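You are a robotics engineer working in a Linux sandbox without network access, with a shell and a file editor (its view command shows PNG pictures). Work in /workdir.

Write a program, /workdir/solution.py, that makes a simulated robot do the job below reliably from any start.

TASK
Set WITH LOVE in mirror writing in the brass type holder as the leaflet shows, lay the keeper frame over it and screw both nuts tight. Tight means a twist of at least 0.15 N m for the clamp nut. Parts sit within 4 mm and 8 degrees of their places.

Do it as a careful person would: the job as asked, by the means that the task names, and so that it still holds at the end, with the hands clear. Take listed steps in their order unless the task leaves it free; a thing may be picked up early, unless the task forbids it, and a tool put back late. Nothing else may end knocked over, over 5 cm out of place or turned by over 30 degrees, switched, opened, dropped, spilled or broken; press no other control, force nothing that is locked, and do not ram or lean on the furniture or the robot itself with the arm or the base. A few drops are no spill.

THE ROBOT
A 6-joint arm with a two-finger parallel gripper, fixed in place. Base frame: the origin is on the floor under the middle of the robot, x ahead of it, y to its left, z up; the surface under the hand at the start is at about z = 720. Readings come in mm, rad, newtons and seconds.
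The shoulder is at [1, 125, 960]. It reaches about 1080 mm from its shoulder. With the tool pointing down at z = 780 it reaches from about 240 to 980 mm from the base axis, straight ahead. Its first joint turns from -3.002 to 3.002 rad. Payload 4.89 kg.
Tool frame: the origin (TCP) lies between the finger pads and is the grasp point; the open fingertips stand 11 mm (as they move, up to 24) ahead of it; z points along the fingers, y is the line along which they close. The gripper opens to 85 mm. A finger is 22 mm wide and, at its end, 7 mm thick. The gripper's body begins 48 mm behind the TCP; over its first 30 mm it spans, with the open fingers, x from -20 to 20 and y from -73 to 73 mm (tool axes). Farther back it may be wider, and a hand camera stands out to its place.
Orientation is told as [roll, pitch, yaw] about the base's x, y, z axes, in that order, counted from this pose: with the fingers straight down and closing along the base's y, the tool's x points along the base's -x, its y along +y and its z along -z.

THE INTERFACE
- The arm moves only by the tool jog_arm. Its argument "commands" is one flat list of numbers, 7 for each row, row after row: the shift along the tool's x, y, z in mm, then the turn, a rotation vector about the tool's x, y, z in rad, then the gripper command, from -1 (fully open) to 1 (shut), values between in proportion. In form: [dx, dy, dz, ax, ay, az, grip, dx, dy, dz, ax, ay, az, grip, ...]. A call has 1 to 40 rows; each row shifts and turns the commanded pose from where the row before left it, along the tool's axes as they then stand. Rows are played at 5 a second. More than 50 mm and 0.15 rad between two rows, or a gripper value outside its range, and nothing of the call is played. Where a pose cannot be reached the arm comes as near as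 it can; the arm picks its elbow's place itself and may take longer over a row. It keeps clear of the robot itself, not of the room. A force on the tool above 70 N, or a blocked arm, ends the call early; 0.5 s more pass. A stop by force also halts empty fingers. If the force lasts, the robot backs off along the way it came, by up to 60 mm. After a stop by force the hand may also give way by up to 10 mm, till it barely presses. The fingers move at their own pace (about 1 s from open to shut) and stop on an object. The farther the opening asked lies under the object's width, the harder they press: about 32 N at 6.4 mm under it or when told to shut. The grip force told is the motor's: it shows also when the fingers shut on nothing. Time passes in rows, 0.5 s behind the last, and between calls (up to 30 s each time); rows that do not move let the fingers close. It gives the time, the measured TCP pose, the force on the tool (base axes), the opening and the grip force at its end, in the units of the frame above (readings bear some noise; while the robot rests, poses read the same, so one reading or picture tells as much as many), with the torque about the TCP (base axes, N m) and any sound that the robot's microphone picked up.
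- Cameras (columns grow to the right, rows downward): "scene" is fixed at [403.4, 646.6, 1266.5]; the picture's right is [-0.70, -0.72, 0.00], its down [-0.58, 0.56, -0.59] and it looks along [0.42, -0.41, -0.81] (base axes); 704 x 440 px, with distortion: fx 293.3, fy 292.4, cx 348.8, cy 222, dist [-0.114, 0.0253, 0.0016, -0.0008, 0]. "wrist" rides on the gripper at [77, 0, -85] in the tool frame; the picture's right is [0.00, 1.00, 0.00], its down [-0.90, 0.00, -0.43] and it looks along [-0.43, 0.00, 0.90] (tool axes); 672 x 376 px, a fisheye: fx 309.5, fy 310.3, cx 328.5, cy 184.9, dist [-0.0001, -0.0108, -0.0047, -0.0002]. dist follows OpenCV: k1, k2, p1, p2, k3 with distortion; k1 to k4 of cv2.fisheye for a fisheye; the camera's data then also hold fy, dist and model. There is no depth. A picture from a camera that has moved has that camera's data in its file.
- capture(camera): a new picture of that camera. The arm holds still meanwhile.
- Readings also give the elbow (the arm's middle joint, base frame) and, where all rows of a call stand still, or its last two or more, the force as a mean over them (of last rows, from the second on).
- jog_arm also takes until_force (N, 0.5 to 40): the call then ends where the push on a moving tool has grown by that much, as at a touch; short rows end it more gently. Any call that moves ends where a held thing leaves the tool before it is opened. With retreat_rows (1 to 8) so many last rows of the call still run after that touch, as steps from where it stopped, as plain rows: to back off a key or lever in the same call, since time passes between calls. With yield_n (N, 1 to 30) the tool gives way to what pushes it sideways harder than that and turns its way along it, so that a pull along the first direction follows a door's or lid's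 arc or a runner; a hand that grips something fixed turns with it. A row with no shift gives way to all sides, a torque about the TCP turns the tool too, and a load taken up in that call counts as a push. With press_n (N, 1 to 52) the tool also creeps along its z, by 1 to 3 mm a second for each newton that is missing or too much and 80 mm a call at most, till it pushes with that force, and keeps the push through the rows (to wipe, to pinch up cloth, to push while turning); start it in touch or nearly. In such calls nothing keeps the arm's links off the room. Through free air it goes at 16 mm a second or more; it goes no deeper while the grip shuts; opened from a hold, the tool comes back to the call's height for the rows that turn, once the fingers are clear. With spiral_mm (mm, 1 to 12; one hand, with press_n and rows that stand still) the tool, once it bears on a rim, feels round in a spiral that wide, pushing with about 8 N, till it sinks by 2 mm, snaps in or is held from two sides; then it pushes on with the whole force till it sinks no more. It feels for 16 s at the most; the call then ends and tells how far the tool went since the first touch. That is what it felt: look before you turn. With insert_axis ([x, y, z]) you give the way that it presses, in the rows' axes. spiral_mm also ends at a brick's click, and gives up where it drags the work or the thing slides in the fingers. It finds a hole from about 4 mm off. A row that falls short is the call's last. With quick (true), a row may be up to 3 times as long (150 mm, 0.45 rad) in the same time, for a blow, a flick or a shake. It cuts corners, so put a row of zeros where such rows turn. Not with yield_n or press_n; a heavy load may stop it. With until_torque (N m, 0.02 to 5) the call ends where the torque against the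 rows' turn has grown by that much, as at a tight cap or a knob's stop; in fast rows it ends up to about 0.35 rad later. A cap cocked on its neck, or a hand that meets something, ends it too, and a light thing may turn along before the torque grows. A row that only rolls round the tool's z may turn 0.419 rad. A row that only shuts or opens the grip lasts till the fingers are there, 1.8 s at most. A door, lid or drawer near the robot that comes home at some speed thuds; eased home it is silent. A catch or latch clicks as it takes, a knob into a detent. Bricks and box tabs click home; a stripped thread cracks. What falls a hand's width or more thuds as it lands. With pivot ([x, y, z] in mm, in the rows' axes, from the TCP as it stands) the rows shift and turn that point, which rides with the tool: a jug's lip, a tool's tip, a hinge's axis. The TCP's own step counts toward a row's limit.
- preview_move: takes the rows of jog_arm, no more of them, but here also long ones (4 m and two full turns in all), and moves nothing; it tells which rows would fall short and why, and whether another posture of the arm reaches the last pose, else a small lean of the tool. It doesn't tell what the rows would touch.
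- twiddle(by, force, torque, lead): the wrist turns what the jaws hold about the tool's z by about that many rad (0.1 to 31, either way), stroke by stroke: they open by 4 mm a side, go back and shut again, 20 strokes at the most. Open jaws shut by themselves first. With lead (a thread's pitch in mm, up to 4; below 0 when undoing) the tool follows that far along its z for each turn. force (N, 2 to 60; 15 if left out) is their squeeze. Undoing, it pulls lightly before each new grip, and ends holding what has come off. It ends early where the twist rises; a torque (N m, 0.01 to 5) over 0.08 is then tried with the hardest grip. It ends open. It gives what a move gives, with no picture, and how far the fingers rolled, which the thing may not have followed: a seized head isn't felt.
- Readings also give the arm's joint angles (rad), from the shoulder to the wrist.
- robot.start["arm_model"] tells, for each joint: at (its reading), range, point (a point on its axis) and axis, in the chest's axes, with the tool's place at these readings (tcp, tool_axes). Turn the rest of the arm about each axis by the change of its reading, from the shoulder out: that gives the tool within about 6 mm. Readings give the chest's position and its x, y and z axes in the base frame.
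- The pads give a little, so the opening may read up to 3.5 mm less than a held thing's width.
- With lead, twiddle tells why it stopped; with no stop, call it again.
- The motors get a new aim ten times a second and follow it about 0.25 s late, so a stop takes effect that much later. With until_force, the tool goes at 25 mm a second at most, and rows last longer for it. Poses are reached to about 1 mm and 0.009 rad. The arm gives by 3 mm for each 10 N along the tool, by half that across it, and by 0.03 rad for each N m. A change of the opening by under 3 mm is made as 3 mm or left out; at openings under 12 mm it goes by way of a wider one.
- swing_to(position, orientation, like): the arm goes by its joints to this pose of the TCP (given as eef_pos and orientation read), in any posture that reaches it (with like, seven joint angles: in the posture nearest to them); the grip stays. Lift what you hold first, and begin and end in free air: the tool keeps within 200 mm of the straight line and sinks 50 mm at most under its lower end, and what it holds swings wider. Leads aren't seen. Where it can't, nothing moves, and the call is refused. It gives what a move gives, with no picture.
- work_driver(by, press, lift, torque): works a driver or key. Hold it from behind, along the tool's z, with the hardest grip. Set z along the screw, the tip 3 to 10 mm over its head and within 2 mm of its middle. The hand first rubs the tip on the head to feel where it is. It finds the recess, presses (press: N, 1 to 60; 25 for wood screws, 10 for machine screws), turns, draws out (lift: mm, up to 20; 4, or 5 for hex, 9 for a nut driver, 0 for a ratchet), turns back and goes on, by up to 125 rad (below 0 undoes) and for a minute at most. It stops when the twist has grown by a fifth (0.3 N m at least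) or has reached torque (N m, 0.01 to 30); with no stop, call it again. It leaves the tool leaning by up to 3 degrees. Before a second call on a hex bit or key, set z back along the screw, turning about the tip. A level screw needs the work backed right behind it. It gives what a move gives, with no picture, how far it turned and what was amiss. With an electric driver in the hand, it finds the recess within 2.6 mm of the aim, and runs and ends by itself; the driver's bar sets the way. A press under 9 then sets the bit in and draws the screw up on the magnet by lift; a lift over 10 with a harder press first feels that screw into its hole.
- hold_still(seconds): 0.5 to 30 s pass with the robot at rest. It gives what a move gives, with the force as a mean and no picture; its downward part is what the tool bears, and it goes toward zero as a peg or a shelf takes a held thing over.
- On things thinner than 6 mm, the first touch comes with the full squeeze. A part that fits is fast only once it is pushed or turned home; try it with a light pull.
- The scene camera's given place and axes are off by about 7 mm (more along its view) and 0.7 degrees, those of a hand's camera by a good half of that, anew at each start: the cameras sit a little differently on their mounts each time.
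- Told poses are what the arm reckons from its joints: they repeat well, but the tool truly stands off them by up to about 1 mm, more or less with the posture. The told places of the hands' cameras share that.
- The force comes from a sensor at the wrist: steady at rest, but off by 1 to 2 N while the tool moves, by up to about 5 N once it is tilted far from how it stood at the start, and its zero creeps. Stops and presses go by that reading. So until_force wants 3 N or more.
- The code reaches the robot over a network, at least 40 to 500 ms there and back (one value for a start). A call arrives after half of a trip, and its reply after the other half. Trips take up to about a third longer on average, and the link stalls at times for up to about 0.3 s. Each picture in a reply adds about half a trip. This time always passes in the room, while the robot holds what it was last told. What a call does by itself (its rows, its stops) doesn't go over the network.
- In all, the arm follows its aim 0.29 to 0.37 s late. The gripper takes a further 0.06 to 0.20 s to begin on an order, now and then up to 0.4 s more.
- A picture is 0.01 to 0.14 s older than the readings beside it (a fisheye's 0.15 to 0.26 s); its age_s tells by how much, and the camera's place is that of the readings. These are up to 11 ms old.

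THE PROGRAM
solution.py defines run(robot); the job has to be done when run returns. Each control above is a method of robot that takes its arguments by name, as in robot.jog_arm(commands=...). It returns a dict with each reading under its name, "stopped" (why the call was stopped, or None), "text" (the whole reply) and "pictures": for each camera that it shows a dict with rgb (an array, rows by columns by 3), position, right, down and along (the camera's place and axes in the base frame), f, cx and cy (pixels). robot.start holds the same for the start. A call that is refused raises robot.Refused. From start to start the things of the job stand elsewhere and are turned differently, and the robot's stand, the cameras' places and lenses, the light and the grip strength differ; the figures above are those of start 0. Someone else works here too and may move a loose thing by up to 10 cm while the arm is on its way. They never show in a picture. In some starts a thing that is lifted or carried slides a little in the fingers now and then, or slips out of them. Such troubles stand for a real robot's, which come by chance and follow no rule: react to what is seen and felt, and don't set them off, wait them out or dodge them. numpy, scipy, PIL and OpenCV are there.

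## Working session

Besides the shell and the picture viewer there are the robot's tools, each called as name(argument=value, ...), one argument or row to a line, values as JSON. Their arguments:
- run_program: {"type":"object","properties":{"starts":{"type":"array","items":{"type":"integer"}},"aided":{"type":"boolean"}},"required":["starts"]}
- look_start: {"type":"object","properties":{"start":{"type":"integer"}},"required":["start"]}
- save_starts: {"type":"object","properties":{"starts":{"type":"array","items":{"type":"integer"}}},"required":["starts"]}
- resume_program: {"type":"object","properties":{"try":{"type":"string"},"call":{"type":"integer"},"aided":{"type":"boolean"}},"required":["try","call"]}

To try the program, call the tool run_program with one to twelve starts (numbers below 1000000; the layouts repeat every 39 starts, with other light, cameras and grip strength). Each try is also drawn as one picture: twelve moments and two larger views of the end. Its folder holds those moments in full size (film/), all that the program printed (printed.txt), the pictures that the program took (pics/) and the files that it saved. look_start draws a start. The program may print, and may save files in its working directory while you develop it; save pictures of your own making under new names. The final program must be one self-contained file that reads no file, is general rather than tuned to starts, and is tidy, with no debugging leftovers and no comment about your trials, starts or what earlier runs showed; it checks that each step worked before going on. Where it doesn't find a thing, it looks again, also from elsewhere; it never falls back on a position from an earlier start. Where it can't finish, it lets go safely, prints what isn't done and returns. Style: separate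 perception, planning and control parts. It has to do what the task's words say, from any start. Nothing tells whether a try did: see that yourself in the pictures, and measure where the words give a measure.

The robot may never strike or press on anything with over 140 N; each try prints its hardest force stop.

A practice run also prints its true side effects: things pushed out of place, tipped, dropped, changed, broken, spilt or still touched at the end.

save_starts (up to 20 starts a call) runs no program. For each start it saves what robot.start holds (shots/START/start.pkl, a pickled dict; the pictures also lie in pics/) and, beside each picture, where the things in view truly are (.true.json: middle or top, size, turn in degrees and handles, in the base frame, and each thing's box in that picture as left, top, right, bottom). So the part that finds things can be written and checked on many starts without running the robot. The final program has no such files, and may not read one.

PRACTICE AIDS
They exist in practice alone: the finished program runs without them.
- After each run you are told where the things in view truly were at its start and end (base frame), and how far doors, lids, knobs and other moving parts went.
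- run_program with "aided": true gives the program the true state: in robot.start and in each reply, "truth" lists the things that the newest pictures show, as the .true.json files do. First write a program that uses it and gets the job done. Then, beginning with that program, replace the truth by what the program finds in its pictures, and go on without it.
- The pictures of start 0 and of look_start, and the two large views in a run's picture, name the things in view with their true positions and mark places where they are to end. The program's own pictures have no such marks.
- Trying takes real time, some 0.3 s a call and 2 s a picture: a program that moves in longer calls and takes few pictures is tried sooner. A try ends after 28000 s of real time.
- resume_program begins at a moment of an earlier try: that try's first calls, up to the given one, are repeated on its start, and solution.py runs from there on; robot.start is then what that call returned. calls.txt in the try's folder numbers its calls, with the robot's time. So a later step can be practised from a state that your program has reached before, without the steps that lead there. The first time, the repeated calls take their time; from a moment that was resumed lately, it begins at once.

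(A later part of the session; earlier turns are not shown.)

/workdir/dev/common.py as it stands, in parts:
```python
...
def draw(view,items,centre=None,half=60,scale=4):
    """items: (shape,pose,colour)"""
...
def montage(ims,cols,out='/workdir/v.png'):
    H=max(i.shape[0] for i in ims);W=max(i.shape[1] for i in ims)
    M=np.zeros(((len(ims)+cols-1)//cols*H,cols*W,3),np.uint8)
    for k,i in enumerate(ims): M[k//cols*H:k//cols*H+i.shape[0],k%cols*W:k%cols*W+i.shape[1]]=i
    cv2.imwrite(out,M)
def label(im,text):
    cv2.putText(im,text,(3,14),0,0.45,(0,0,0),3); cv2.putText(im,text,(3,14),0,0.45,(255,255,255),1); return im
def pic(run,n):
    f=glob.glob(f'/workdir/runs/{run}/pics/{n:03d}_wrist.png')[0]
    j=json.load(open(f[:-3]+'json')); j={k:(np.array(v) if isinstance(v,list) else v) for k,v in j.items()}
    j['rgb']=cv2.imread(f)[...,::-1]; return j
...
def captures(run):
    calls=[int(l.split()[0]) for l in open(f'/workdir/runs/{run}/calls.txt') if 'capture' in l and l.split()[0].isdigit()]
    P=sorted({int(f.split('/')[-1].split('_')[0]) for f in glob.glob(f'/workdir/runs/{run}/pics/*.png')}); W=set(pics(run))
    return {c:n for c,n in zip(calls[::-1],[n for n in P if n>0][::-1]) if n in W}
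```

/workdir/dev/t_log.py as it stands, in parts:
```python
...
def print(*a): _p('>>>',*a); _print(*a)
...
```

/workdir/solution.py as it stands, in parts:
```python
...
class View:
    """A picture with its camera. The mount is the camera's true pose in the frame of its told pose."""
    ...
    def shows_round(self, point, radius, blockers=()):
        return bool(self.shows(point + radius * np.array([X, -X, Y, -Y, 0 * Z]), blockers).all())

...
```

run_program(
  starts=[201,203,208,213,216,218,227,228,200,224,197,198],
)

```text
start 201: the program ran to its end; ended at 1560 s after 885 calls; force stops 0; side effects: none; picture: runs/040_start201/film.png
truly, at the start (base frame, mm): letter w slug middle [738.0, 156.0, 737.0], turned 172.0 degrees; letter i slug middle [641.0, 311.0, 741.0], turned 37.0 degrees; letter t slug middle [496.0, 449.0, 741.0], turned 177.0 degrees; letter h slug middle [447.0, 615.0, 731.0], turned -150.0 degrees; spacer slug middle [888.0, 222.0, 738.0], turned 105.0 degrees; letter l slug middle [546.0, 546.0, 741.0], turned 22.0 degrees; letter o slug middle [626.0, 423.0, 741.0], turned -150.0 degrees; letter v slug middle [765.0, 195.0, 741.0], turned 155.0 degrees; letter e slug middle [880.0, 148.0, 731.0], turned 110.0 degrees; keeper frame middle [781.0, 499.0, 742.0], turned -45.0 degrees; clamp nut middle [619.0, 605.0, 749.0], turned -45.0 degrees; clamp nut middle [887.0, 336.0, 749.0], turned -45.0 degrees; letter k slug middle [509.0, 509.0, 741.0], turned -45.0 degrees; letter n slug middle [590.0, 520.0, 741.0], turned -45.0 degrees
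truly, at the end (base frame, mm): letter w slug middle [742.0, 383.0, 749.0], turned -45.0 degrees; letter i slug middle [731.0, 394.0, 749.0], turned -45.0 degrees; letter t slug middle [723.0, 402.0, 749.0], turned -45.0 degrees; letter h slug middle [712.0, 413.0, 749.0], turned -45.0 degrees; spacer slug middle [703.0, 422.0, 746.0], turned 135.0 degrees; letter l slug middle [697.0, 428.0, 749.0], turned -45.0 degrees; letter o slug middle [686.0, 439.0, 749.0], turned -45.0 degrees; letter v slug middle [674.0, 451.0, 749.0], turned -45.0 degrees; letter e slug middle [664.0, 461.0, 749.0], turned -45.0 degrees; keeper frame middle [705.0, 421.0, 746.0], turned -45.0 degrees; clamp nut middle [643.0, 482.0, 756.0], turned 86.0 degrees; clamp nut middle [765.0, 360.0, 756.0], turned 86.0 degrees; letter n slug middle [590.0, 520.0, 741.0], turned -45.0 degrees; letter k slug middle [509.0, 509.0, 741.0], turned -45.0 degrees; type holder middle [704.0, 421.0, 745.0], turned -45.0 degrees; type kit board middle [711.0, 428.0, 733.0], turned -45.0 degrees
Could not yet set the line of type: a move was cut short (stopped in row 11: the held thing left the tool; the commanded pose is now the measured one).
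A nut is down on the keeper frame and holds 0.31 N m.
A nut is down on the keeper frame and holds 0.33 N m.
Done.

start 203: the program ran to its end; ended at 1587 s after 826 calls; force stops 0; side effects: none; picture: runs/040_start203/film.png
truly, at the start (base frame, mm): letter w slug middle [711.0, 368.0, 741.0], turned -20.0 degrees; letter i slug middle [865.0, 181.0, 741.0], turned -56.0 degrees; letter t slug middle [523.0, 504.0, 741.0], turned 145.0 degrees; letter h slug middle [584.0, 535.0, 741.0], turned 27.0 degrees; spacer slug middle [592.0, 397.0, 738.0], turned 176.0 degrees; letter l slug middle [572.0, 596.0, 741.0], turned -64.0 degrees; letter o slug middle [547.0, 476.0, 741.0], turned 130.0 degrees; letter v slug middle [734.0, 294.0, 741.0], turned 29.0 degrees; letter e slug middle [656.0, 346.0, 741.0], turned -42.0 degrees; keeper frame middle [817.0, 534.0, 742.0], turned -45.0 degrees; clamp nut middle [654.0, 640.0, 749.0], turned -45.0 degrees; clamp nut middle [923.0, 371.0, 749.0], turned -45.0 degrees; letter k slug middle [544.0, 544.0, 741.0], turned -45.0 degrees; letter n slug middle [626.0, 555.0, 741.0], turned -45.0 degrees; type holder middle [739.0, 456.0, 745.0], turned -45.0 degrees; type kit board middle [746.0, 463.0, 733.0], turned -45.0 degrees
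truly, at the end (base frame, mm): letter w slug middle [778.0, 418.0, 749.0], turned -45.0 degrees; letter i slug middle [767.0, 430.0, 749.0], turned -45.0 degrees; letter t slug middle [758.0, 438.0, 749.0], turned -45.0 degrees; letter h slug middle [747.0, 449.0, 749.0], turned 135.0 degrees; spacer slug middle [739.0, 457.0, 746.0], turned 135.0 degrees; letter l slug middle [732.0, 464.0, 749.0], turned -45.0 degrees; letter o slug middle [722.0, 475.0, 749.0], turned -45.0 degrees; letter v slug middle [710.0, 487.0, 749.0], turned -45.0 degrees; letter e slug middle [699.0, 497.0, 749.0], turned -45.0 degrees; keeper frame middle [740.0, 456.0, 746.0], turned -45.0 degrees; clamp nut middle [679.0, 517.0, 756.0], turned 85.0 degrees; clamp nut middle [800.0, 396.0, 756.0], turned -139.0 degrees; letter n slug middle [626.0, 555.0, 741.0], turned -45.0 degrees; type holder middle [740.0, 456.0, 745.0], turned -45.0 degrees; type kit board middle [746.0, 463.0, 733.0], turned -45.0 degrees; letter k slug middle [545.0, 545.0, 741.0], turned -45.0 degrees
A nut is down on the keeper frame and holds 0.32 N m.
A nut is down on the keeper frame and holds 0.33 N m.
Done.

start 208: the program ran to its end; ended at 1828 s after 937 calls; force stops 0; side effects: none; picture: runs/040_start208/film.png
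truly, at the start (base frame, mm): letter w slug middle [688.0, 314.0, 741.0], turned 54.0 degrees; letter i slug middle [614.0, 338.0, 731.0], turned 56.0 degrees; letter t slug middle [722.0, 359.0, 741.0], turned -174.0 degrees; letter h slug middle [468.0, 704.0, 731.0], turned 48.0 degrees; spacer slug middle [782.0, 252.0, 738.0], turned -25.0 degrees; letter l slug middle [471.0, 494.0, 736.0], turned 123.0 degrees; letter o slug middle [633.0, 434.0, 741.0], turned 81.0 degrees; letter v slug middle [829.0, 174.0, 736.0], turned -109.0 degrees; letter e slug middle [742.0, 219.0, 731.0], turned -122.0 degrees; keeper frame middle [781.0, 570.0, 742.0], turned -45.0 degrees; clamp nut middle [618.0, 676.0, 749.0], turned -45.0 degrees; clamp nut middle [887.0, 407.0, 749.0], turned -45.0 degrees
truly, at the end (base frame, mm): letter w slug middle [742.0, 454.0, 749.0], turned -45.0 degrees; letter i slug middle [731.0, 465.0, 749.0], turned -45.0 degrees; letter t slug middle [723.0, 473.0, 749.0], turned -45.0 degrees; letter h slug middle [712.0, 484.0, 749.0], turned 135.0 degrees; spacer slug middle [703.0, 493.0, 746.0], turned 135.0 degrees; letter l slug middle [697.0, 499.0, 749.0], turned -45.0 degrees; letter o slug middle [686.0, 510.0, 749.0], turned -45.0 degrees; letter v slug middle [674.0, 522.0, 749.0], turned -45.0 degrees; letter e slug middle [664.0, 532.0, 749.0], turned -45.0 degrees; keeper frame middle [704.0, 491.0, 746.0], turned -45.0 degrees; clamp nut middle [643.0, 553.0, 756.0], turned 85.0 degrees; clamp nut middle [765.0, 431.0, 756.0], turned -91.0 degrees; letter n slug middle [590.0, 591.0, 741.0], turned -45.0 degrees; type holder middle [704.0, 492.0, 745.0], turned -45.0 degrees; type kit board middle [711.0, 499.0, 733.0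], turned -45.0 degrees; letter k slug middle [509.0, 580.0, 741.0], turned -45.0 degrees
A nut is down on the keeper frame and holds 0.32 N m.
A nut is down on the keeper frame and holds 0.28 N m.
Done.

start 213: the program ran to its end; ended at 1976 s after 943 calls; force stops 0; side effects: none; picture: runs/040_start213/film.png
truly, at the start (base frame, mm): letter w slug middle [468.0, 344.0, 731.0], turned 3.0 degrees; letter i slug middle [611.0, 322.0, 741.0], turned -102.0 degrees; letter t slug middle [520.0, 411.0, 741.0], turned -113.0 degrees; letter h slug middle [585.0, 280.0, 741.0], turned -81.0 degrees; spacer slug middle [636.0, 234.0, 738.0], turned -158.0 degrees; letter l slug middle [481.0, 453.0, 741.0], turned -34.0 degrees; letter o slug middle [321.0, 633.0, 732.0], turned -145.0 degrees; letter v slug middle [706.0, 156.0, 741.0], turned 142.0 degrees; letter e slug middle [761.0, 212.0, 741.0], turned 162.0 degrees; keeper frame middle [675.0, 534.0, 742.0], turned -45.0 degrees; clamp nut middle [513.0, 640.0, 749.0], turned -45.0 degrees; clamp nut middle [781.0, 371.0, 749.0], turned -45.0 degrees; letter k slug middle [403.0, 544.0, 741.0], turned -45.0 degrees; letter n slug middle [484.0, 555.0, 741.0], turned -45.0 degrees
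truly, at the end (base frame, mm): letter w slug middle [636.0, 418.0, 749.0], turned -45.0 degrees; letter i slug middle [625.0, 429.0, 749.0], turned -45.0 degrees; letter t slug middle [617.0, 437.0, 749.0], turned -45.0 degrees; letter h slug middle [606.0, 448.0, 749.0], turned 135.0 degrees; spacer slug middle [597.0, 457.0, 746.0], turned -45.0 degrees; letter l slug middle [591.0, 464.0, 749.0], turned -45.0 degrees; letter o slug middle [580.0, 474.0, 749.0], turned -45.0 degrees; letter v slug middle [568.0, 486.0, 749.0], turned -45.0 degrees; letter e slug middle [558.0, 497.0, 749.0], turned -45.0 degrees; keeper frame middle [598.0, 456.0, 746.0], turned -45.0 degrees; clamp nut middle [537.0, 517.0, 756.0], turned 84.0 degrees; clamp nut middle [659.0, 395.0, 756.0], turned 85.0 degrees; letter n slug middle [484.0, 555.0, 741.0], turned -45.0 degrees; letter k slug middle [403.0, 545.0, 741.0], turned -45.0 degrees; type holder middle [598.0, 456.0, 745.0], turned -45.0 degrees; type kit board middle [605.0, 463.0, 733.0], turned -45.0 degrees
Could not yet set the line of type: a move was cut short (stopped in row 24: the held thing left the tool; the commanded pose is now the measured one).
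Could not yet set the line of type: a move was cut short (stopped in row 4: the held thing left the tool; the commanded pose is now the measured one).
A nut is down on the keeper frame and holds 0.29 N m.
A nut is down on the keeper frame and holds 0.32 N m.
Done.

start 216: the program ran to its end; ended at 1626 s after 871 calls; force stops 0; side effects: none; picture: runs/040_start216/film.png
truly, at the start (base frame, mm): letter w slug middle [617.0, 276.0, 737.0], turned 105.0 degrees; letter i slug middle [394.0, 557.0, 741.0], turned -3.0 degrees; letter t slug middle [336.0, 690.0, 741.0], turned -57.0 degrees; letter h slug middle [250.0, 716.0, 732.0], turned 39.0 degrees; spacer slug middle [573.0, 371.0, 738.0], turned -98.0 degrees; letter l slug middle [457.0, 559.0, 741.0], turned 51.0 degrees; letter o slug middle [465.0, 474.0, 741.0], turned 107.0 degrees; letter v slug middle [586.0, 451.0, 741.0], turned 5.0 degrees; letter e slug middle [514.0, 441.0, 741.0], turned 29.0 degrees; keeper frame middle [640.0, 640.0, 742.0], turned -45.0 degrees; clamp nut middle [477.0, 746.0, 749.0], turned -45.0 degrees; clamp nut middle [746.0, 478.0, 749.0], turned -45.0 degrees; letter k slug middle [367.0, 651.0, 741.0], turned -45.0 degrees; letter n slug middle [449.0, 661.0, 741.0], turned -45.0 degrees
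truly, at the end (base frame, mm): letter w slug middle [600.0, 524.0, 749.0], turned -45.0 degrees; letter i slug middle [589.0, 535.0, 749.0], turned -45.0 degrees; letter t slug middle [581.0, 544.0, 749.0], turned -45.0 degrees; letter h slug middle [570.0, 555.0, 749.0], turned -45.0 degrees; spacer slug middle [562.0, 563.0, 746.0], turned -45.0 degrees; letter l slug middle [555.0, 570.0, 749.0], turned -45.0 degrees; letter o slug middle [544.0, 580.0, 749.0], turned -45.0 degrees; letter v slug middle [532.0, 593.0, 749.0], turned -45.0 degrees; letter e slug middle [522.0, 603.0, 749.0], turned -45.0 degrees; keeper frame middle [563.0, 563.0, 746.0], turned -45.0 degrees; clamp nut middle [501.0, 623.0, 756.0], turned 88.0 degrees; clamp nut middle [623.0, 501.0, 756.0], turned 86.0 degrees; letter n slug middle [449.0, 661.0, 741.0], turned -45.0 degrees; letter k slug middle [367.0, 651.0, 741.0], turned -45.0 degrees; type holder middle [562.0, 562.0, 745.0], turned -45.0 degrees; type kit board middle [569.0, 569.0, 733.0], turned -45.0 degrees
Could not yet set the line of type: a move was cut short (stopped in row 4: the held thing left the tool; the commanded pose is now the measured one).
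A nut is down on the keeper frame and holds 0.32 N m.
A nut is down on the keeper frame and holds 0.30 N m.
Done.

start 218: the program ran to its end; ended at 1623 s after 900 calls; force stops 0; side effects: none; picture: runs/040_start218/film.png
truly, at the start (base frame, mm): letter w slug middle [505.0, 389.0, 741.0], turned 87.0 degrees; letter i slug middle [540.0, 429.0, 741.0], turned 145.0 degrees; letter t slug middle [305.0, 505.0, 727.0], turned -136.0 degrees; letter h slug middle [405.0, 415.0, 736.0], turned -25.0 degrees; spacer slug middle [714.0, 263.0, 738.0], turned 86.0 degrees; letter l slug middle [490.0, 330.0, 731.0], turned 110.0 degrees; letter o slug middle [279.0, 597.0, 732.0], turned 30.0 degrees; letter v slug middle [595.0, 275.0, 741.0], turned -101.0 degrees; letter e slug middle [603.0, 339.0, 741.0], turned 3.0 degrees; keeper frame middle [675.0, 534.0, 742.0], turned -45.0 degrees; clamp nut middle [513.0, 640.0, 749.0], turned -45.0 degrees; clamp nut middle [781.0, 371.0, 749.0], turned -45.0 degrees
truly, at the end (base frame, mm): letter w slug middle [636.0, 418.0, 749.0], turned -45.0 degrees; letter i slug middle [625.0, 429.0, 749.0], turned 135.0 degrees; letter t slug middle [617.0, 437.0, 749.0], turned -45.0 degrees; letter h slug middle [606.0, 448.0, 749.0], turned 135.0 degrees; spacer slug middle [597.0, 456.0, 746.0], turned -45.0 degrees; letter l slug middle [591.0, 463.0, 749.0], turned -45.0 degrees; letter o slug middle [580.0, 474.0, 749.0], turned -45.0 degrees; letter v slug middle [568.0, 486.0, 749.0], turned -45.0 degrees; letter e slug middle [557.0, 496.0, 749.0], turned -45.0 degrees; keeper frame middle [598.0, 456.0, 746.0], turned -45.0 degrees; clamp nut middle [537.0, 517.0, 756.0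], turned 89.0 degrees; clamp nut middle [659.0, 395.0, 756.0], turned 86.0 degrees; letter n slug middle [484.0, 555.0, 741.0], turned -45.0 degrees; type holder middle [598.0, 456.0, 745.0], turned -45.0 degrees; type kit board middle [605.0, 463.0, 733.0], turned -45.0 degrees; letter k slug middle [403.0, 545.0, 741.0], turned -45.0 degrees
A nut is down on the keeper frame and holds 0.30 N m.
A nut is down on the keeper frame and holds 0.29 N m.
Done.

start 227: the program ran to its end; ended at 2329 s after 1157 calls; force stops 0; side effects: none; picture: runs/040_start227/film.png
truly, at the start (base frame, mm): letter w slug middle [610.0, 203.0, 731.0], turned 31.0 degrees; letter i slug middle [571.0, 250.0, 731.0], turned 141.0 degrees; letter t slug middle [461.0, 346.0, 731.0], turned -146.0 degrees; letter h slug middle [346.0, 654.0, 731.0], turned -143.0 degrees; spacer slug middle [527.0, 290.0, 723.0], turned -99.0 degrees; letter l slug middle [507.0, 449.0, 741.0], turned -128.0 degrees; letter o slug middle [372.0, 430.0, 729.0], turned 34.0 degrees; letter v slug middle [768.0, 170.0, 728.0], turned -11.0 degrees; letter e slug middle [467.0, 402.0, 741.0], turned 82.0 degrees; keeper frame middle [675.0, 534.0, 742.0], turned -45.0 degrees; clamp nut middle [513.0, 640.0, 749.0], turned -45.0 degrees; clamp nut middle [781.0, 371.0, 749.0], turned -45.0 degrees; type holder middle [598.0, 456.0, 745.0], turned -45.0 degrees; letter k slug middle [403.0, 544.0, 741.0], turned -45.0 degrees; type kit board middle [605.0, 463.0, 733.0], turned -45.0 degrees; letter n slug middle [484.0, 555.0, 741.0], turned -45.0 degrees
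truly, at the end (base frame, mm): letter w slug middle [636.0, 418.0, 749.0], turned -45.0 degrees; letter i slug middle [625.0, 429.0, 749.0], turned 135.0 degrees; letter t slug middle [616.0, 437.0, 749.0], turned -45.0 degrees; letter h slug middle [605.0, 448.0, 749.0], turned 135.0 degrees; spacer slug middle [597.0, 457.0, 746.0], turned 135.0 degrees; letter l slug middle [590.0, 463.0, 749.0], turned -45.0 degrees; letter o slug middle [580.0, 474.0, 749.0], turned -45.0 degrees; letter v slug middle [568.0, 486.0, 749.0], turned -45.0 degrees; letter e slug middle [558.0, 496.0, 749.0], turned -45.0 degrees; keeper frame middle [598.0, 456.0, 746.0], turned -45.0 degrees; clamp nut middle [537.0, 517.0, 756.0], turned 85.0 degrees; clamp nut middle [658.0, 395.0, 756.0], turned 89.0 degrees; letter n slug middle [484.0, 555.0, 741.0], turned -45.0 degrees; letter k slug middle [403.0, 545.0, 741.0], turned -45.0 degrees; type holder middle [598.0, 456.0, 745.0], turned -45.0 degrees; type kit board middle [605.0, 463.0, 733.0], turned -45.0 degrees
Could not yet set the line of type: a move was cut short (stopped in row 8: the held thing left the tool; the commanded pose is now the measured one).
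Could not yet set the line of type: a move was cut short (stopped in row 4: the held thing left the tool; the commanded pose is now the measured one).
Could not yet set the line of type: a move was cut short (stopped in row 4: the held thing left the tool; the commanded pose is now the measured one).
Could not yet set the line of type: a move was cut short (stopped in row 15: the held thing left the tool; the commanded pose is now the measured one).
A nut is down on the keeper frame and holds 0.29 N m.
A nut is down on the keeper frame and holds 0.29 N m.
Done.

start 228: the program ran to its end; ended at 1652 s after 931 calls; force stops 0; side effects: none; picture: runs/040_start228/film.png
truly, at the start (base frame, mm): letter w slug middle [480.0, 421.0, 741.0], turned 174.0 degrees; letter i slug middle [566.0, 186.0, 724.0], turned -134.0 degrees; letter t slug middle [343.0, 456.0, 741.0], turned -95.0 degrees; letter h slug middle [453.0, 458.0, 741.0], turned 168.0 degrees; spacer slug middle [537.0, 211.0, 728.0], turned -3.0 degrees; letter l slug middle [506.0, 362.0, 741.0], turned -36.0 degrees; letter o slug middle [354.0, 542.0, 741.0], turned 21.0 degrees; letter v slug middle [586.0, 301.0, 741.0], turned 178.0 degrees; letter e slug middle [757.0, 76.0, 732.0], turned 25.0 degrees; keeper frame middle [675.0, 463.0, 742.0], turned -45.0 degrees; clamp nut middle [513.0, 569.0, 749.0], turned -45.0 degrees; clamp nut middle [781.0, 301.0, 749.0], turned -45.0 degrees; type holder middle [598.0, 385.0, 745.0], turned -45.0 degrees; type kit board middle [605.0, 392.0, 733.0], turned -45.0 degrees; letter n slug middle [484.0, 484.0, 741.0], turned -45.0 degrees; letter k slug middle [403.0, 474.0, 741.0], turned -45.0 degrees
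truly, at the end (base frame, mm): letter w slug middle [636.0, 347.0, 749.0], turned -45.0 degrees; letter i slug middle [625.0, 358.0, 749.0], turned 135.0 degrees; letter t slug middle [617.0, 366.0, 749.0], turned -45.0 degrees; letter h slug middle [606.0, 377.0, 749.0], turned 135.0 degrees; spacer slug middle [597.0, 386.0, 746.0], turned 135.0 degrees; letter l slug middle [591.0, 393.0, 749.0], turned -45.0 degrees; letter o slug middle [580.0, 403.0, 749.0], turned -45.0 degrees; letter v slug middle [568.0, 415.0, 749.0], turned -45.0 degrees; letter e slug middle [557.0, 425.0, 749.0], turned -45.0 degrees; keeper frame middle [599.0, 385.0, 746.0], turned -45.0 degrees; clamp nut middle [537.0, 446.0, 756.0], turned 83.0 degrees; clamp nut middle [659.0, 324.0, 756.0], turned 87.0 degrees; letter n slug middle [484.0, 484.0, 741.0], turned -45.0 degrees; letter k slug middle [403.0, 474.0, 741.0], turned -45.0 degrees; type holder middle [598.0, 385.0, 745.0], turned -45.0 degrees; type kit board middle [605.0, 392.0, 733.0], turned -45.0 degrees
Could not yet set the line of type: a move was cut short (stopped in row 4: the held thing left the tool; the commanded pose is now the measured one).
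A nut is down on the keeper frame and holds 0.32 N m.
A nut is down on the keeper frame and holds 0.30 N m.
Done.

start 200: the program ran to its end; ended at 3379 s after 1709 calls; force stops 0; side effects: none; picture: runs/040_start200/film.png
truly, at the start (base frame, mm): letter w slug middle [701.0, 449.0, 741.0], turned 148.0 degrees; letter i slug middle [702.0, 311.0, 732.0], turned -36.0 degrees; letter t slug middle [732.0, 418.0, 741.0], turned -97.0 degrees; letter h slug middle [525.0, 725.0, 741.0], turned -69.0 degrees; spacer slug middle [824.0, 323.0, 738.0], turned -89.0 degrees; letter l slug middle [583.0, 475.0, 741.0], turned 96.0 degrees; letter o slug middle [532.0, 542.0, 741.0], turned -16.0 degrees; letter v slug middle [817.0, 418.0, 741.0], turned -132.0 degrees; letter e slug middle [655.0, 510.0, 741.0], turned 110.0 degrees; keeper frame middle [816.0, 605.0, 742.0], turned -45.0 degrees; clamp nut middle [654.0, 711.0, 749.0], turned -45.0 degrees; clamp nut middle [923.0, 442.0, 749.0], turned -45.0 degrees; letter k slug middle [544.0, 615.0, 741.0], turned -45.0 degrees; letter n slug middle [626.0, 626.0, 741.0], turned -45.0 degrees
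truly, at the end (base frame, mm): letter w slug middle [777.0, 488.0, 749.0], turned -45.0 degrees; letter i slug middle [766.0, 500.0, 749.0], turned 135.0 degrees; letter t slug middle [758.0, 508.0, 749.0], turned -45.0 degrees; letter h slug middle [747.0, 519.0, 749.0], turned 135.0 degrees; letter l slug middle [732.0, 534.0, 749.0], turned -45.0 degrees; letter o slug middle [721.0, 545.0, 749.0], turned 135.0 degrees; letter v slug middle [709.0, 557.0, 749.0], turned -45.0 degrees; letter e slug middle [699.0, 567.0, 749.0], turned -45.0 degrees; keeper frame middle [739.0, 527.0, 746.0], turned -45.0 degrees; clamp nut middle [647.0, 633.0, 740.0], turned -74.0 degrees; clamp nut middle [800.0, 466.0, 756.0], turned -139.0 degrees; letter n slug middle [625.0, 626.0, 741.0], turned -45.0 degrees; letter k slug middle [544.0, 615.0, 741.0], turned -45.0 degrees; type holder middle [739.0, 527.0, 745.0], turned -45.0 degrees; type kit board middle [746.0, 534.0, 733.0], turned -45.0 degrees; foil type leaflet middle [935.0, 724.0, 853.0], turned -45.0 degrees
Could not yet set the line of type: a move was cut short (stopped in row 21: the held thing left the tool; the commanded pose is now the measured one).
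Could not yet set the line of type: a move was cut short (stopped in row 6: the held thing left the tool; the commanded pose is now the measured one).
Could not yet set the line of type: a move was cut short (stopped in row 30: the held thing left the tool; the commanded pose is now the measured one).
Could not yet lay the keeper frame on: a move was cut short (stopped in row 4: the held thing left the tool; the commanded pose is now the measured one).
A nut is down on the keeper frame and holds 0.32 N m.
Could not yet screw the second nut tight: a move was cut short (stopped in row 12: the held thing left the tool; the commanded pose is now the measured one).
Could not yet screw the second nut tight: the clamp nut is not to be seen.
Could not yet screw the second nut tight: the clamp nut is not to be seen.
Could not yet screw the second nut tight: the clamp nut is not to be seen.
Could not yet screw the second nut tight: the clamp nut is not to be seen.
Could not yet screw the second nut tight: a move was cut short (out of reach).
Could not yet screw the second nut tight: the clamp nut is not to be seen.
Could not yet screw the second nut tight: the clamp nut is not to be seen.
Not done: screw the second nut tight; see that the spare letters are in place

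start 224: the program ran to its end; ended at 1530 s after 805 calls; force stops 0; side effects: none; picture: runs/040_start224/film.png
truly, at the start (base frame, mm): letter w slug middle [621.0, 442.0, 741.0], turned -116.0 degrees; letter i slug middle [698.0, 367.0, 741.0], turned -93.0 degrees; letter t slug middle [739.0, 344.0, 741.0], turned -22.0 degrees; letter h slug middle [515.0, 679.0, 741.0], turned -102.0 degrees; spacer slug middle [706.0, 475.0, 738.0], turned 106.0 degrees; letter l slug middle [470.0, 627.0, 741.0], turned -76.0 degrees; letter o slug middle [586.0, 485.0, 741.0], turned 1.0 degrees; letter v slug middle [681.0, 516.0, 741.0], turned 51.0 degrees; letter e slug middle [495.0, 529.0, 731.0], turned -142.0 degrees; keeper frame middle [816.0, 605.0, 742.0], turned -45.0 degrees; clamp nut middle [654.0, 711.0, 749.0], turned -45.0 degrees; clamp nut middle [923.0, 442.0, 749.0], turned -45.0 degrees; letter k slug middle [544.0, 615.0, 741.0], turned -45.0 degrees; letter n slug middle [626.0, 626.0, 741.0], turned -45.0 degrees; type holder middle [739.0, 527.0, 745.0], turned -45.0 degrees
truly, at the end (base frame, mm): letter w slug middle [777.0, 489.0, 749.0], turned -45.0 degrees; letter i slug middle [765.0, 501.0, 749.0], turned -45.0 degrees; letter t slug middle [757.0, 509.0, 749.0], turned -45.0 degrees; letter h slug middle [746.0, 520.0, 749.0], turned 135.0 degrees; spacer slug middle [738.0, 528.0, 746.0], turned -45.0 degrees; letter l slug middle [731.0, 535.0, 749.0], turned -45.0 degrees; letter o slug middle [721.0, 546.0, 749.0], turned -45.0 degrees; letter v slug middle [709.0, 558.0, 749.0], turned -45.0 degrees; letter e slug middle [699.0, 568.0, 749.0], turned -45.0 degrees; keeper frame middle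 [739.0, 528.0, 746.0], turned -45.0 degrees; clamp nut middle [678.0, 589.0, 756.0], turned 126.0 degrees; clamp nut middle [799.0, 466.0, 756.0], turned -142.0 degrees; letter n slug middle [626.0, 626.0, 741.0], turned -45.0 degrees; type holder middle [739.0, 528.0, 745.0], turned -45.0 degrees; type kit board middle [746.0, 534.0, 733.0], turned -45.0 degrees; letter k slug middle [544.0, 615.0, 741.0], turned -45.0 degrees
A nut is down on the keeper frame and holds 0.35 N m.
A nut is down on the keeper frame and holds 0.32 N m.
Done.

start 197: the program ran to its end; ended at 1540 s after 782 calls; force stops 0; side effects: none; picture: runs/040_start197/film.png
truly, at the start (base frame, mm): letter w slug middle [429.0, 495.0, 741.0], turned 72.0 degrees; letter i slug middle [402.0, 460.0, 741.0], turned 116.0 degrees; letter t slug middle [593.0, 342.0, 741.0], turned 138.0 degrees; letter h slug middle [438.0, 429.0, 741.0], turned 179.0 degrees; spacer slug middle [689.0, 325.0, 738.0], turned 57.0 degrees; letter l slug middle [298.0, 646.0, 741.0], turned -147.0 degrees; letter o slug middle [308.0, 564.0, 741.0], turned 29.0 degrees; letter v slug middle [698.0, 254.0, 731.0], turned -39.0 degrees; letter e slug middle [485.0, 474.0, 741.0], turned -19.0 degrees; keeper frame middle [605.0, 605.0, 742.0], turned -45.0 degrees; clamp nut middle [442.0, 711.0, 749.0], turned -45.0 degrees; clamp nut middle [711.0, 442.0, 749.0], turned -45.0 degrees; type holder middle [527.0, 527.0, 745.0], turned -45.0 degrees; type kit board middle [534.0, 534.0, 733.0], turned -45.0 degrees; letter n slug middle [414.0, 626.0, 741.0], turned -45.0 degrees; letter k slug middle [332.0, 615.0, 741.0], turned -45.0 degrees
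truly, at the end (base frame, mm): letter w slug middle [565.0, 489.0, 749.0], turned -45.0 degrees; letter i slug middle [554.0, 501.0, 749.0], turned -45.0 degrees; letter t slug middle [546.0, 509.0, 749.0], turned -45.0 degrees; letter h slug middle [535.0, 520.0, 749.0], turned 135.0 degrees; spacer slug middle [526.0, 528.0, 746.0], turned -45.0 degrees; letter l slug middle [520.0, 535.0, 749.0], turned -45.0 degrees; letter o slug middle [509.0, 546.0, 749.0], turned -45.0 degrees; letter v slug middle [497.0, 558.0, 749.0], turned -45.0 degrees; letter e slug middle [487.0, 568.0, 749.0], turned -45.0 degrees; keeper frame middle [527.0, 528.0, 746.0], turned -45.0 degrees; clamp nut middle [466.0, 588.0, 756.0], turned 87.0 degrees; clamp nut middle [588.0, 467.0, 756.0], turned 85.0 degrees; letter n slug middle [414.0, 626.0, 741.0], turned -45.0 degrees; type holder middle [527.0, 528.0, 745.0], turned -45.0 degrees; type kit board middle [534.0, 534.0, 733.0], turned -45.0 degrees; letter k slug middle [332.0, 615.0, 741.0], turned -45.0 degrees
A nut is down on the keeper frame and holds 0.32 N m.
A nut is down on the keeper frame and holds 0.30 N m.
Done.

start 198: the program ran to its end; ended at 1650 s after 1046 calls; force stops 0; side effects: none; picture: runs/040_start198/film.png
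truly, at the start (base frame, mm): letter w slug middle [576.0, 340.0, 741.0], turned 24.0 degrees; letter i slug middle [443.0, 414.0, 741.0], turned -102.0 degrees; letter t slug middle [534.0, 392.0, 741.0], turned -141.0 degrees; letter h slug middle [380.0, 568.0, 741.0], turned -43.0 degrees; spacer slug middle [618.0, 191.0, 728.0], turned 52.0 degrees; letter l slug middle [313.0, 503.0, 731.0], turned -20.0 degrees; letter o slug middle [324.0, 570.0, 741.0], turned -107.0 degrees; letter v slug middle [792.0, 249.0, 741.0], turned 169.0 degrees; letter e slug middle [486.0, 397.0, 741.0], turned 115.0 degrees; keeper frame middle [675.0, 534.0, 742.0], turned -45.0 degrees; clamp nut middle [513.0, 640.0, 749.0], turned -45.0 degrees; clamp nut middle [781.0, 371.0, 749.0], turned -45.0 degrees; letter k slug middle [403.0, 544.0, 741.0], turned -45.0 degrees; letter n slug middle [484.0, 555.0, 741.0], turned -45.0 degrees; type holder middle [598.0, 456.0, 745.0], turned -45.0 degrees; type kit board middle [605.0, 463.0, 733.0], turned -45.0 degrees
truly, at the end (base frame, mm): letter w slug middle [636.0, 417.0, 749.0], turned -45.0 degrees; letter i slug middle [625.0, 429.0, 749.0], turned -45.0 degrees; letter t slug middle [617.0, 437.0, 749.0], turned -45.0 degrees; letter h slug middle [606.0, 448.0, 749.0], turned -45.0 degrees; spacer slug middle [597.0, 456.0, 746.0], turned -45.0 degrees; letter l slug middle [590.0, 463.0, 749.0], turned -45.0 degrees; letter o slug middle [580.0, 474.0, 749.0], turned 135.0 degrees; letter v slug middle [568.0, 486.0, 749.0], turned -45.0 degrees; letter e slug middle [558.0, 496.0, 749.0], turned -45.0 degrees; keeper frame middle [598.0, 456.0, 746.0], turned -45.0 degrees; clamp nut middle [537.0, 516.0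, 756.0], turned 86.0 degrees; clamp nut middle [658.0, 395.0, 756.0], turned 85.0 degrees; letter n slug middle [484.0, 555.0, 741.0], turned -45.0 degrees; letter k slug middle [403.0, 545.0, 741.0], turned -45.0 degrees; type holder middle [598.0, 455.0, 745.0], turned -45.0 degrees; type kit board middle [605.0, 463.0, 733.0], turned -45.0 degrees
Could not yet set the line of type: a move was cut short (stopped in row 4: the held thing left the tool; the commanded pose is now the measured one).
Could not yet set the line of type: a move was cut short (stopped in row 7: the held thing left the tool; the commanded pose is now the measured one).
A nut is down on the keeper frame and holds 0.27 N m.
A nut is down on the keeper frame and holds 0.28 N m.
Done.
```

```bash
cd /workdir && md5sum solution.py && cd dev && cat > _t.py <<'EOF'
from common import *
run='040_start200'
C=captures(run)
tgt=np.array([647,633,740.])
out=[]
for c in sorted(C):
    if c<1000: continue
    v=View(pic(run,C[c]),opening=85)
    if v.shows_round(tgt,18) and np.linalg.norm(v.eye-tgt)<300:
        out.append((c,v))
print([(c,int(np.linalg.norm(v.eye-tgt))) for c,v in out])
ims=[label(draw(v,[],tgt,45,3),str(c)) for c,v in out[:20]]
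montage(ims,5)
EOF
python3 _t.py
```

```text
008131e2969d8aa60217cbc587f1522a  solution.py
[(1008, 175), (1012, 172), (1014, 206), (1019, 177), (1021, 213), (1023, 233), (1025, 297), (1028, 255), (1030, 255), (1032, 174), (1036, 171), (1038, 204), (1063, 274), (1065, 235), (1067, 273), (1081, 175), (1085, 172), (1087, 206), (1101, 249), (1117, 175), (1121, 174), (1123, 206), (1137, 248), (1139, 236), (1153, 175), (1157, 174), (1159, 206), (1164, 178), (1166, 215), (1168, 234), (1170, 298), (1173, 256), (1175, 256), (1177, 174), (1181, 173), (1183, 205), (1208, 274), (1210, 236), (1212, 274), (1226, 175), (1230, 173), (1232, 205), (1246, 249), (1262, 176), (1266, 174), (1268, 207), (1282, 250), (1298, 176), (1302, 174), (1304, 207), (1309, 179), (1311, 215), (1313, 235), (1315, 299), (1318, 257), (1320, 257), (1322, 175), (1326, 173), (1328, 205), (1353, 275), (1355, 237), (1357, 275), (1371, 175), (1375, 175), (1377, 206), (1391, 250), (1407, 176), (1411, 175), (1413, 208), (1419, 174), (1421, 211), (1423, 231), (1425, 295), (1428, 253), (1430, 253), (1432, 172), (1436, 170), (1438, 203), (1463, 272), (1465, 233), (1467, 270), (1481, 173), (1485, 170), (1487, 203), (1501, 245), (1517, 174), (1521, 171), (1523, 205), (1537, 247), (1539, 233), (1553, 174), (1557, 171), (1559, 204), (1564, 175), (1566, 211), (1568, 232), (1570, 295), (1573, 254), (1575, 254), (1577, 173), (1581, 170), (1583, 204), (1608, 272), (1610, 234), (1612, 272), (1626, 172), (1630, 171), (1632, 204), (1646, 246), (1662, 173), (1666, 172), (1668, 205), (1682, 248), (1698, 175), (1702, 172), (1704, 205)]
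```

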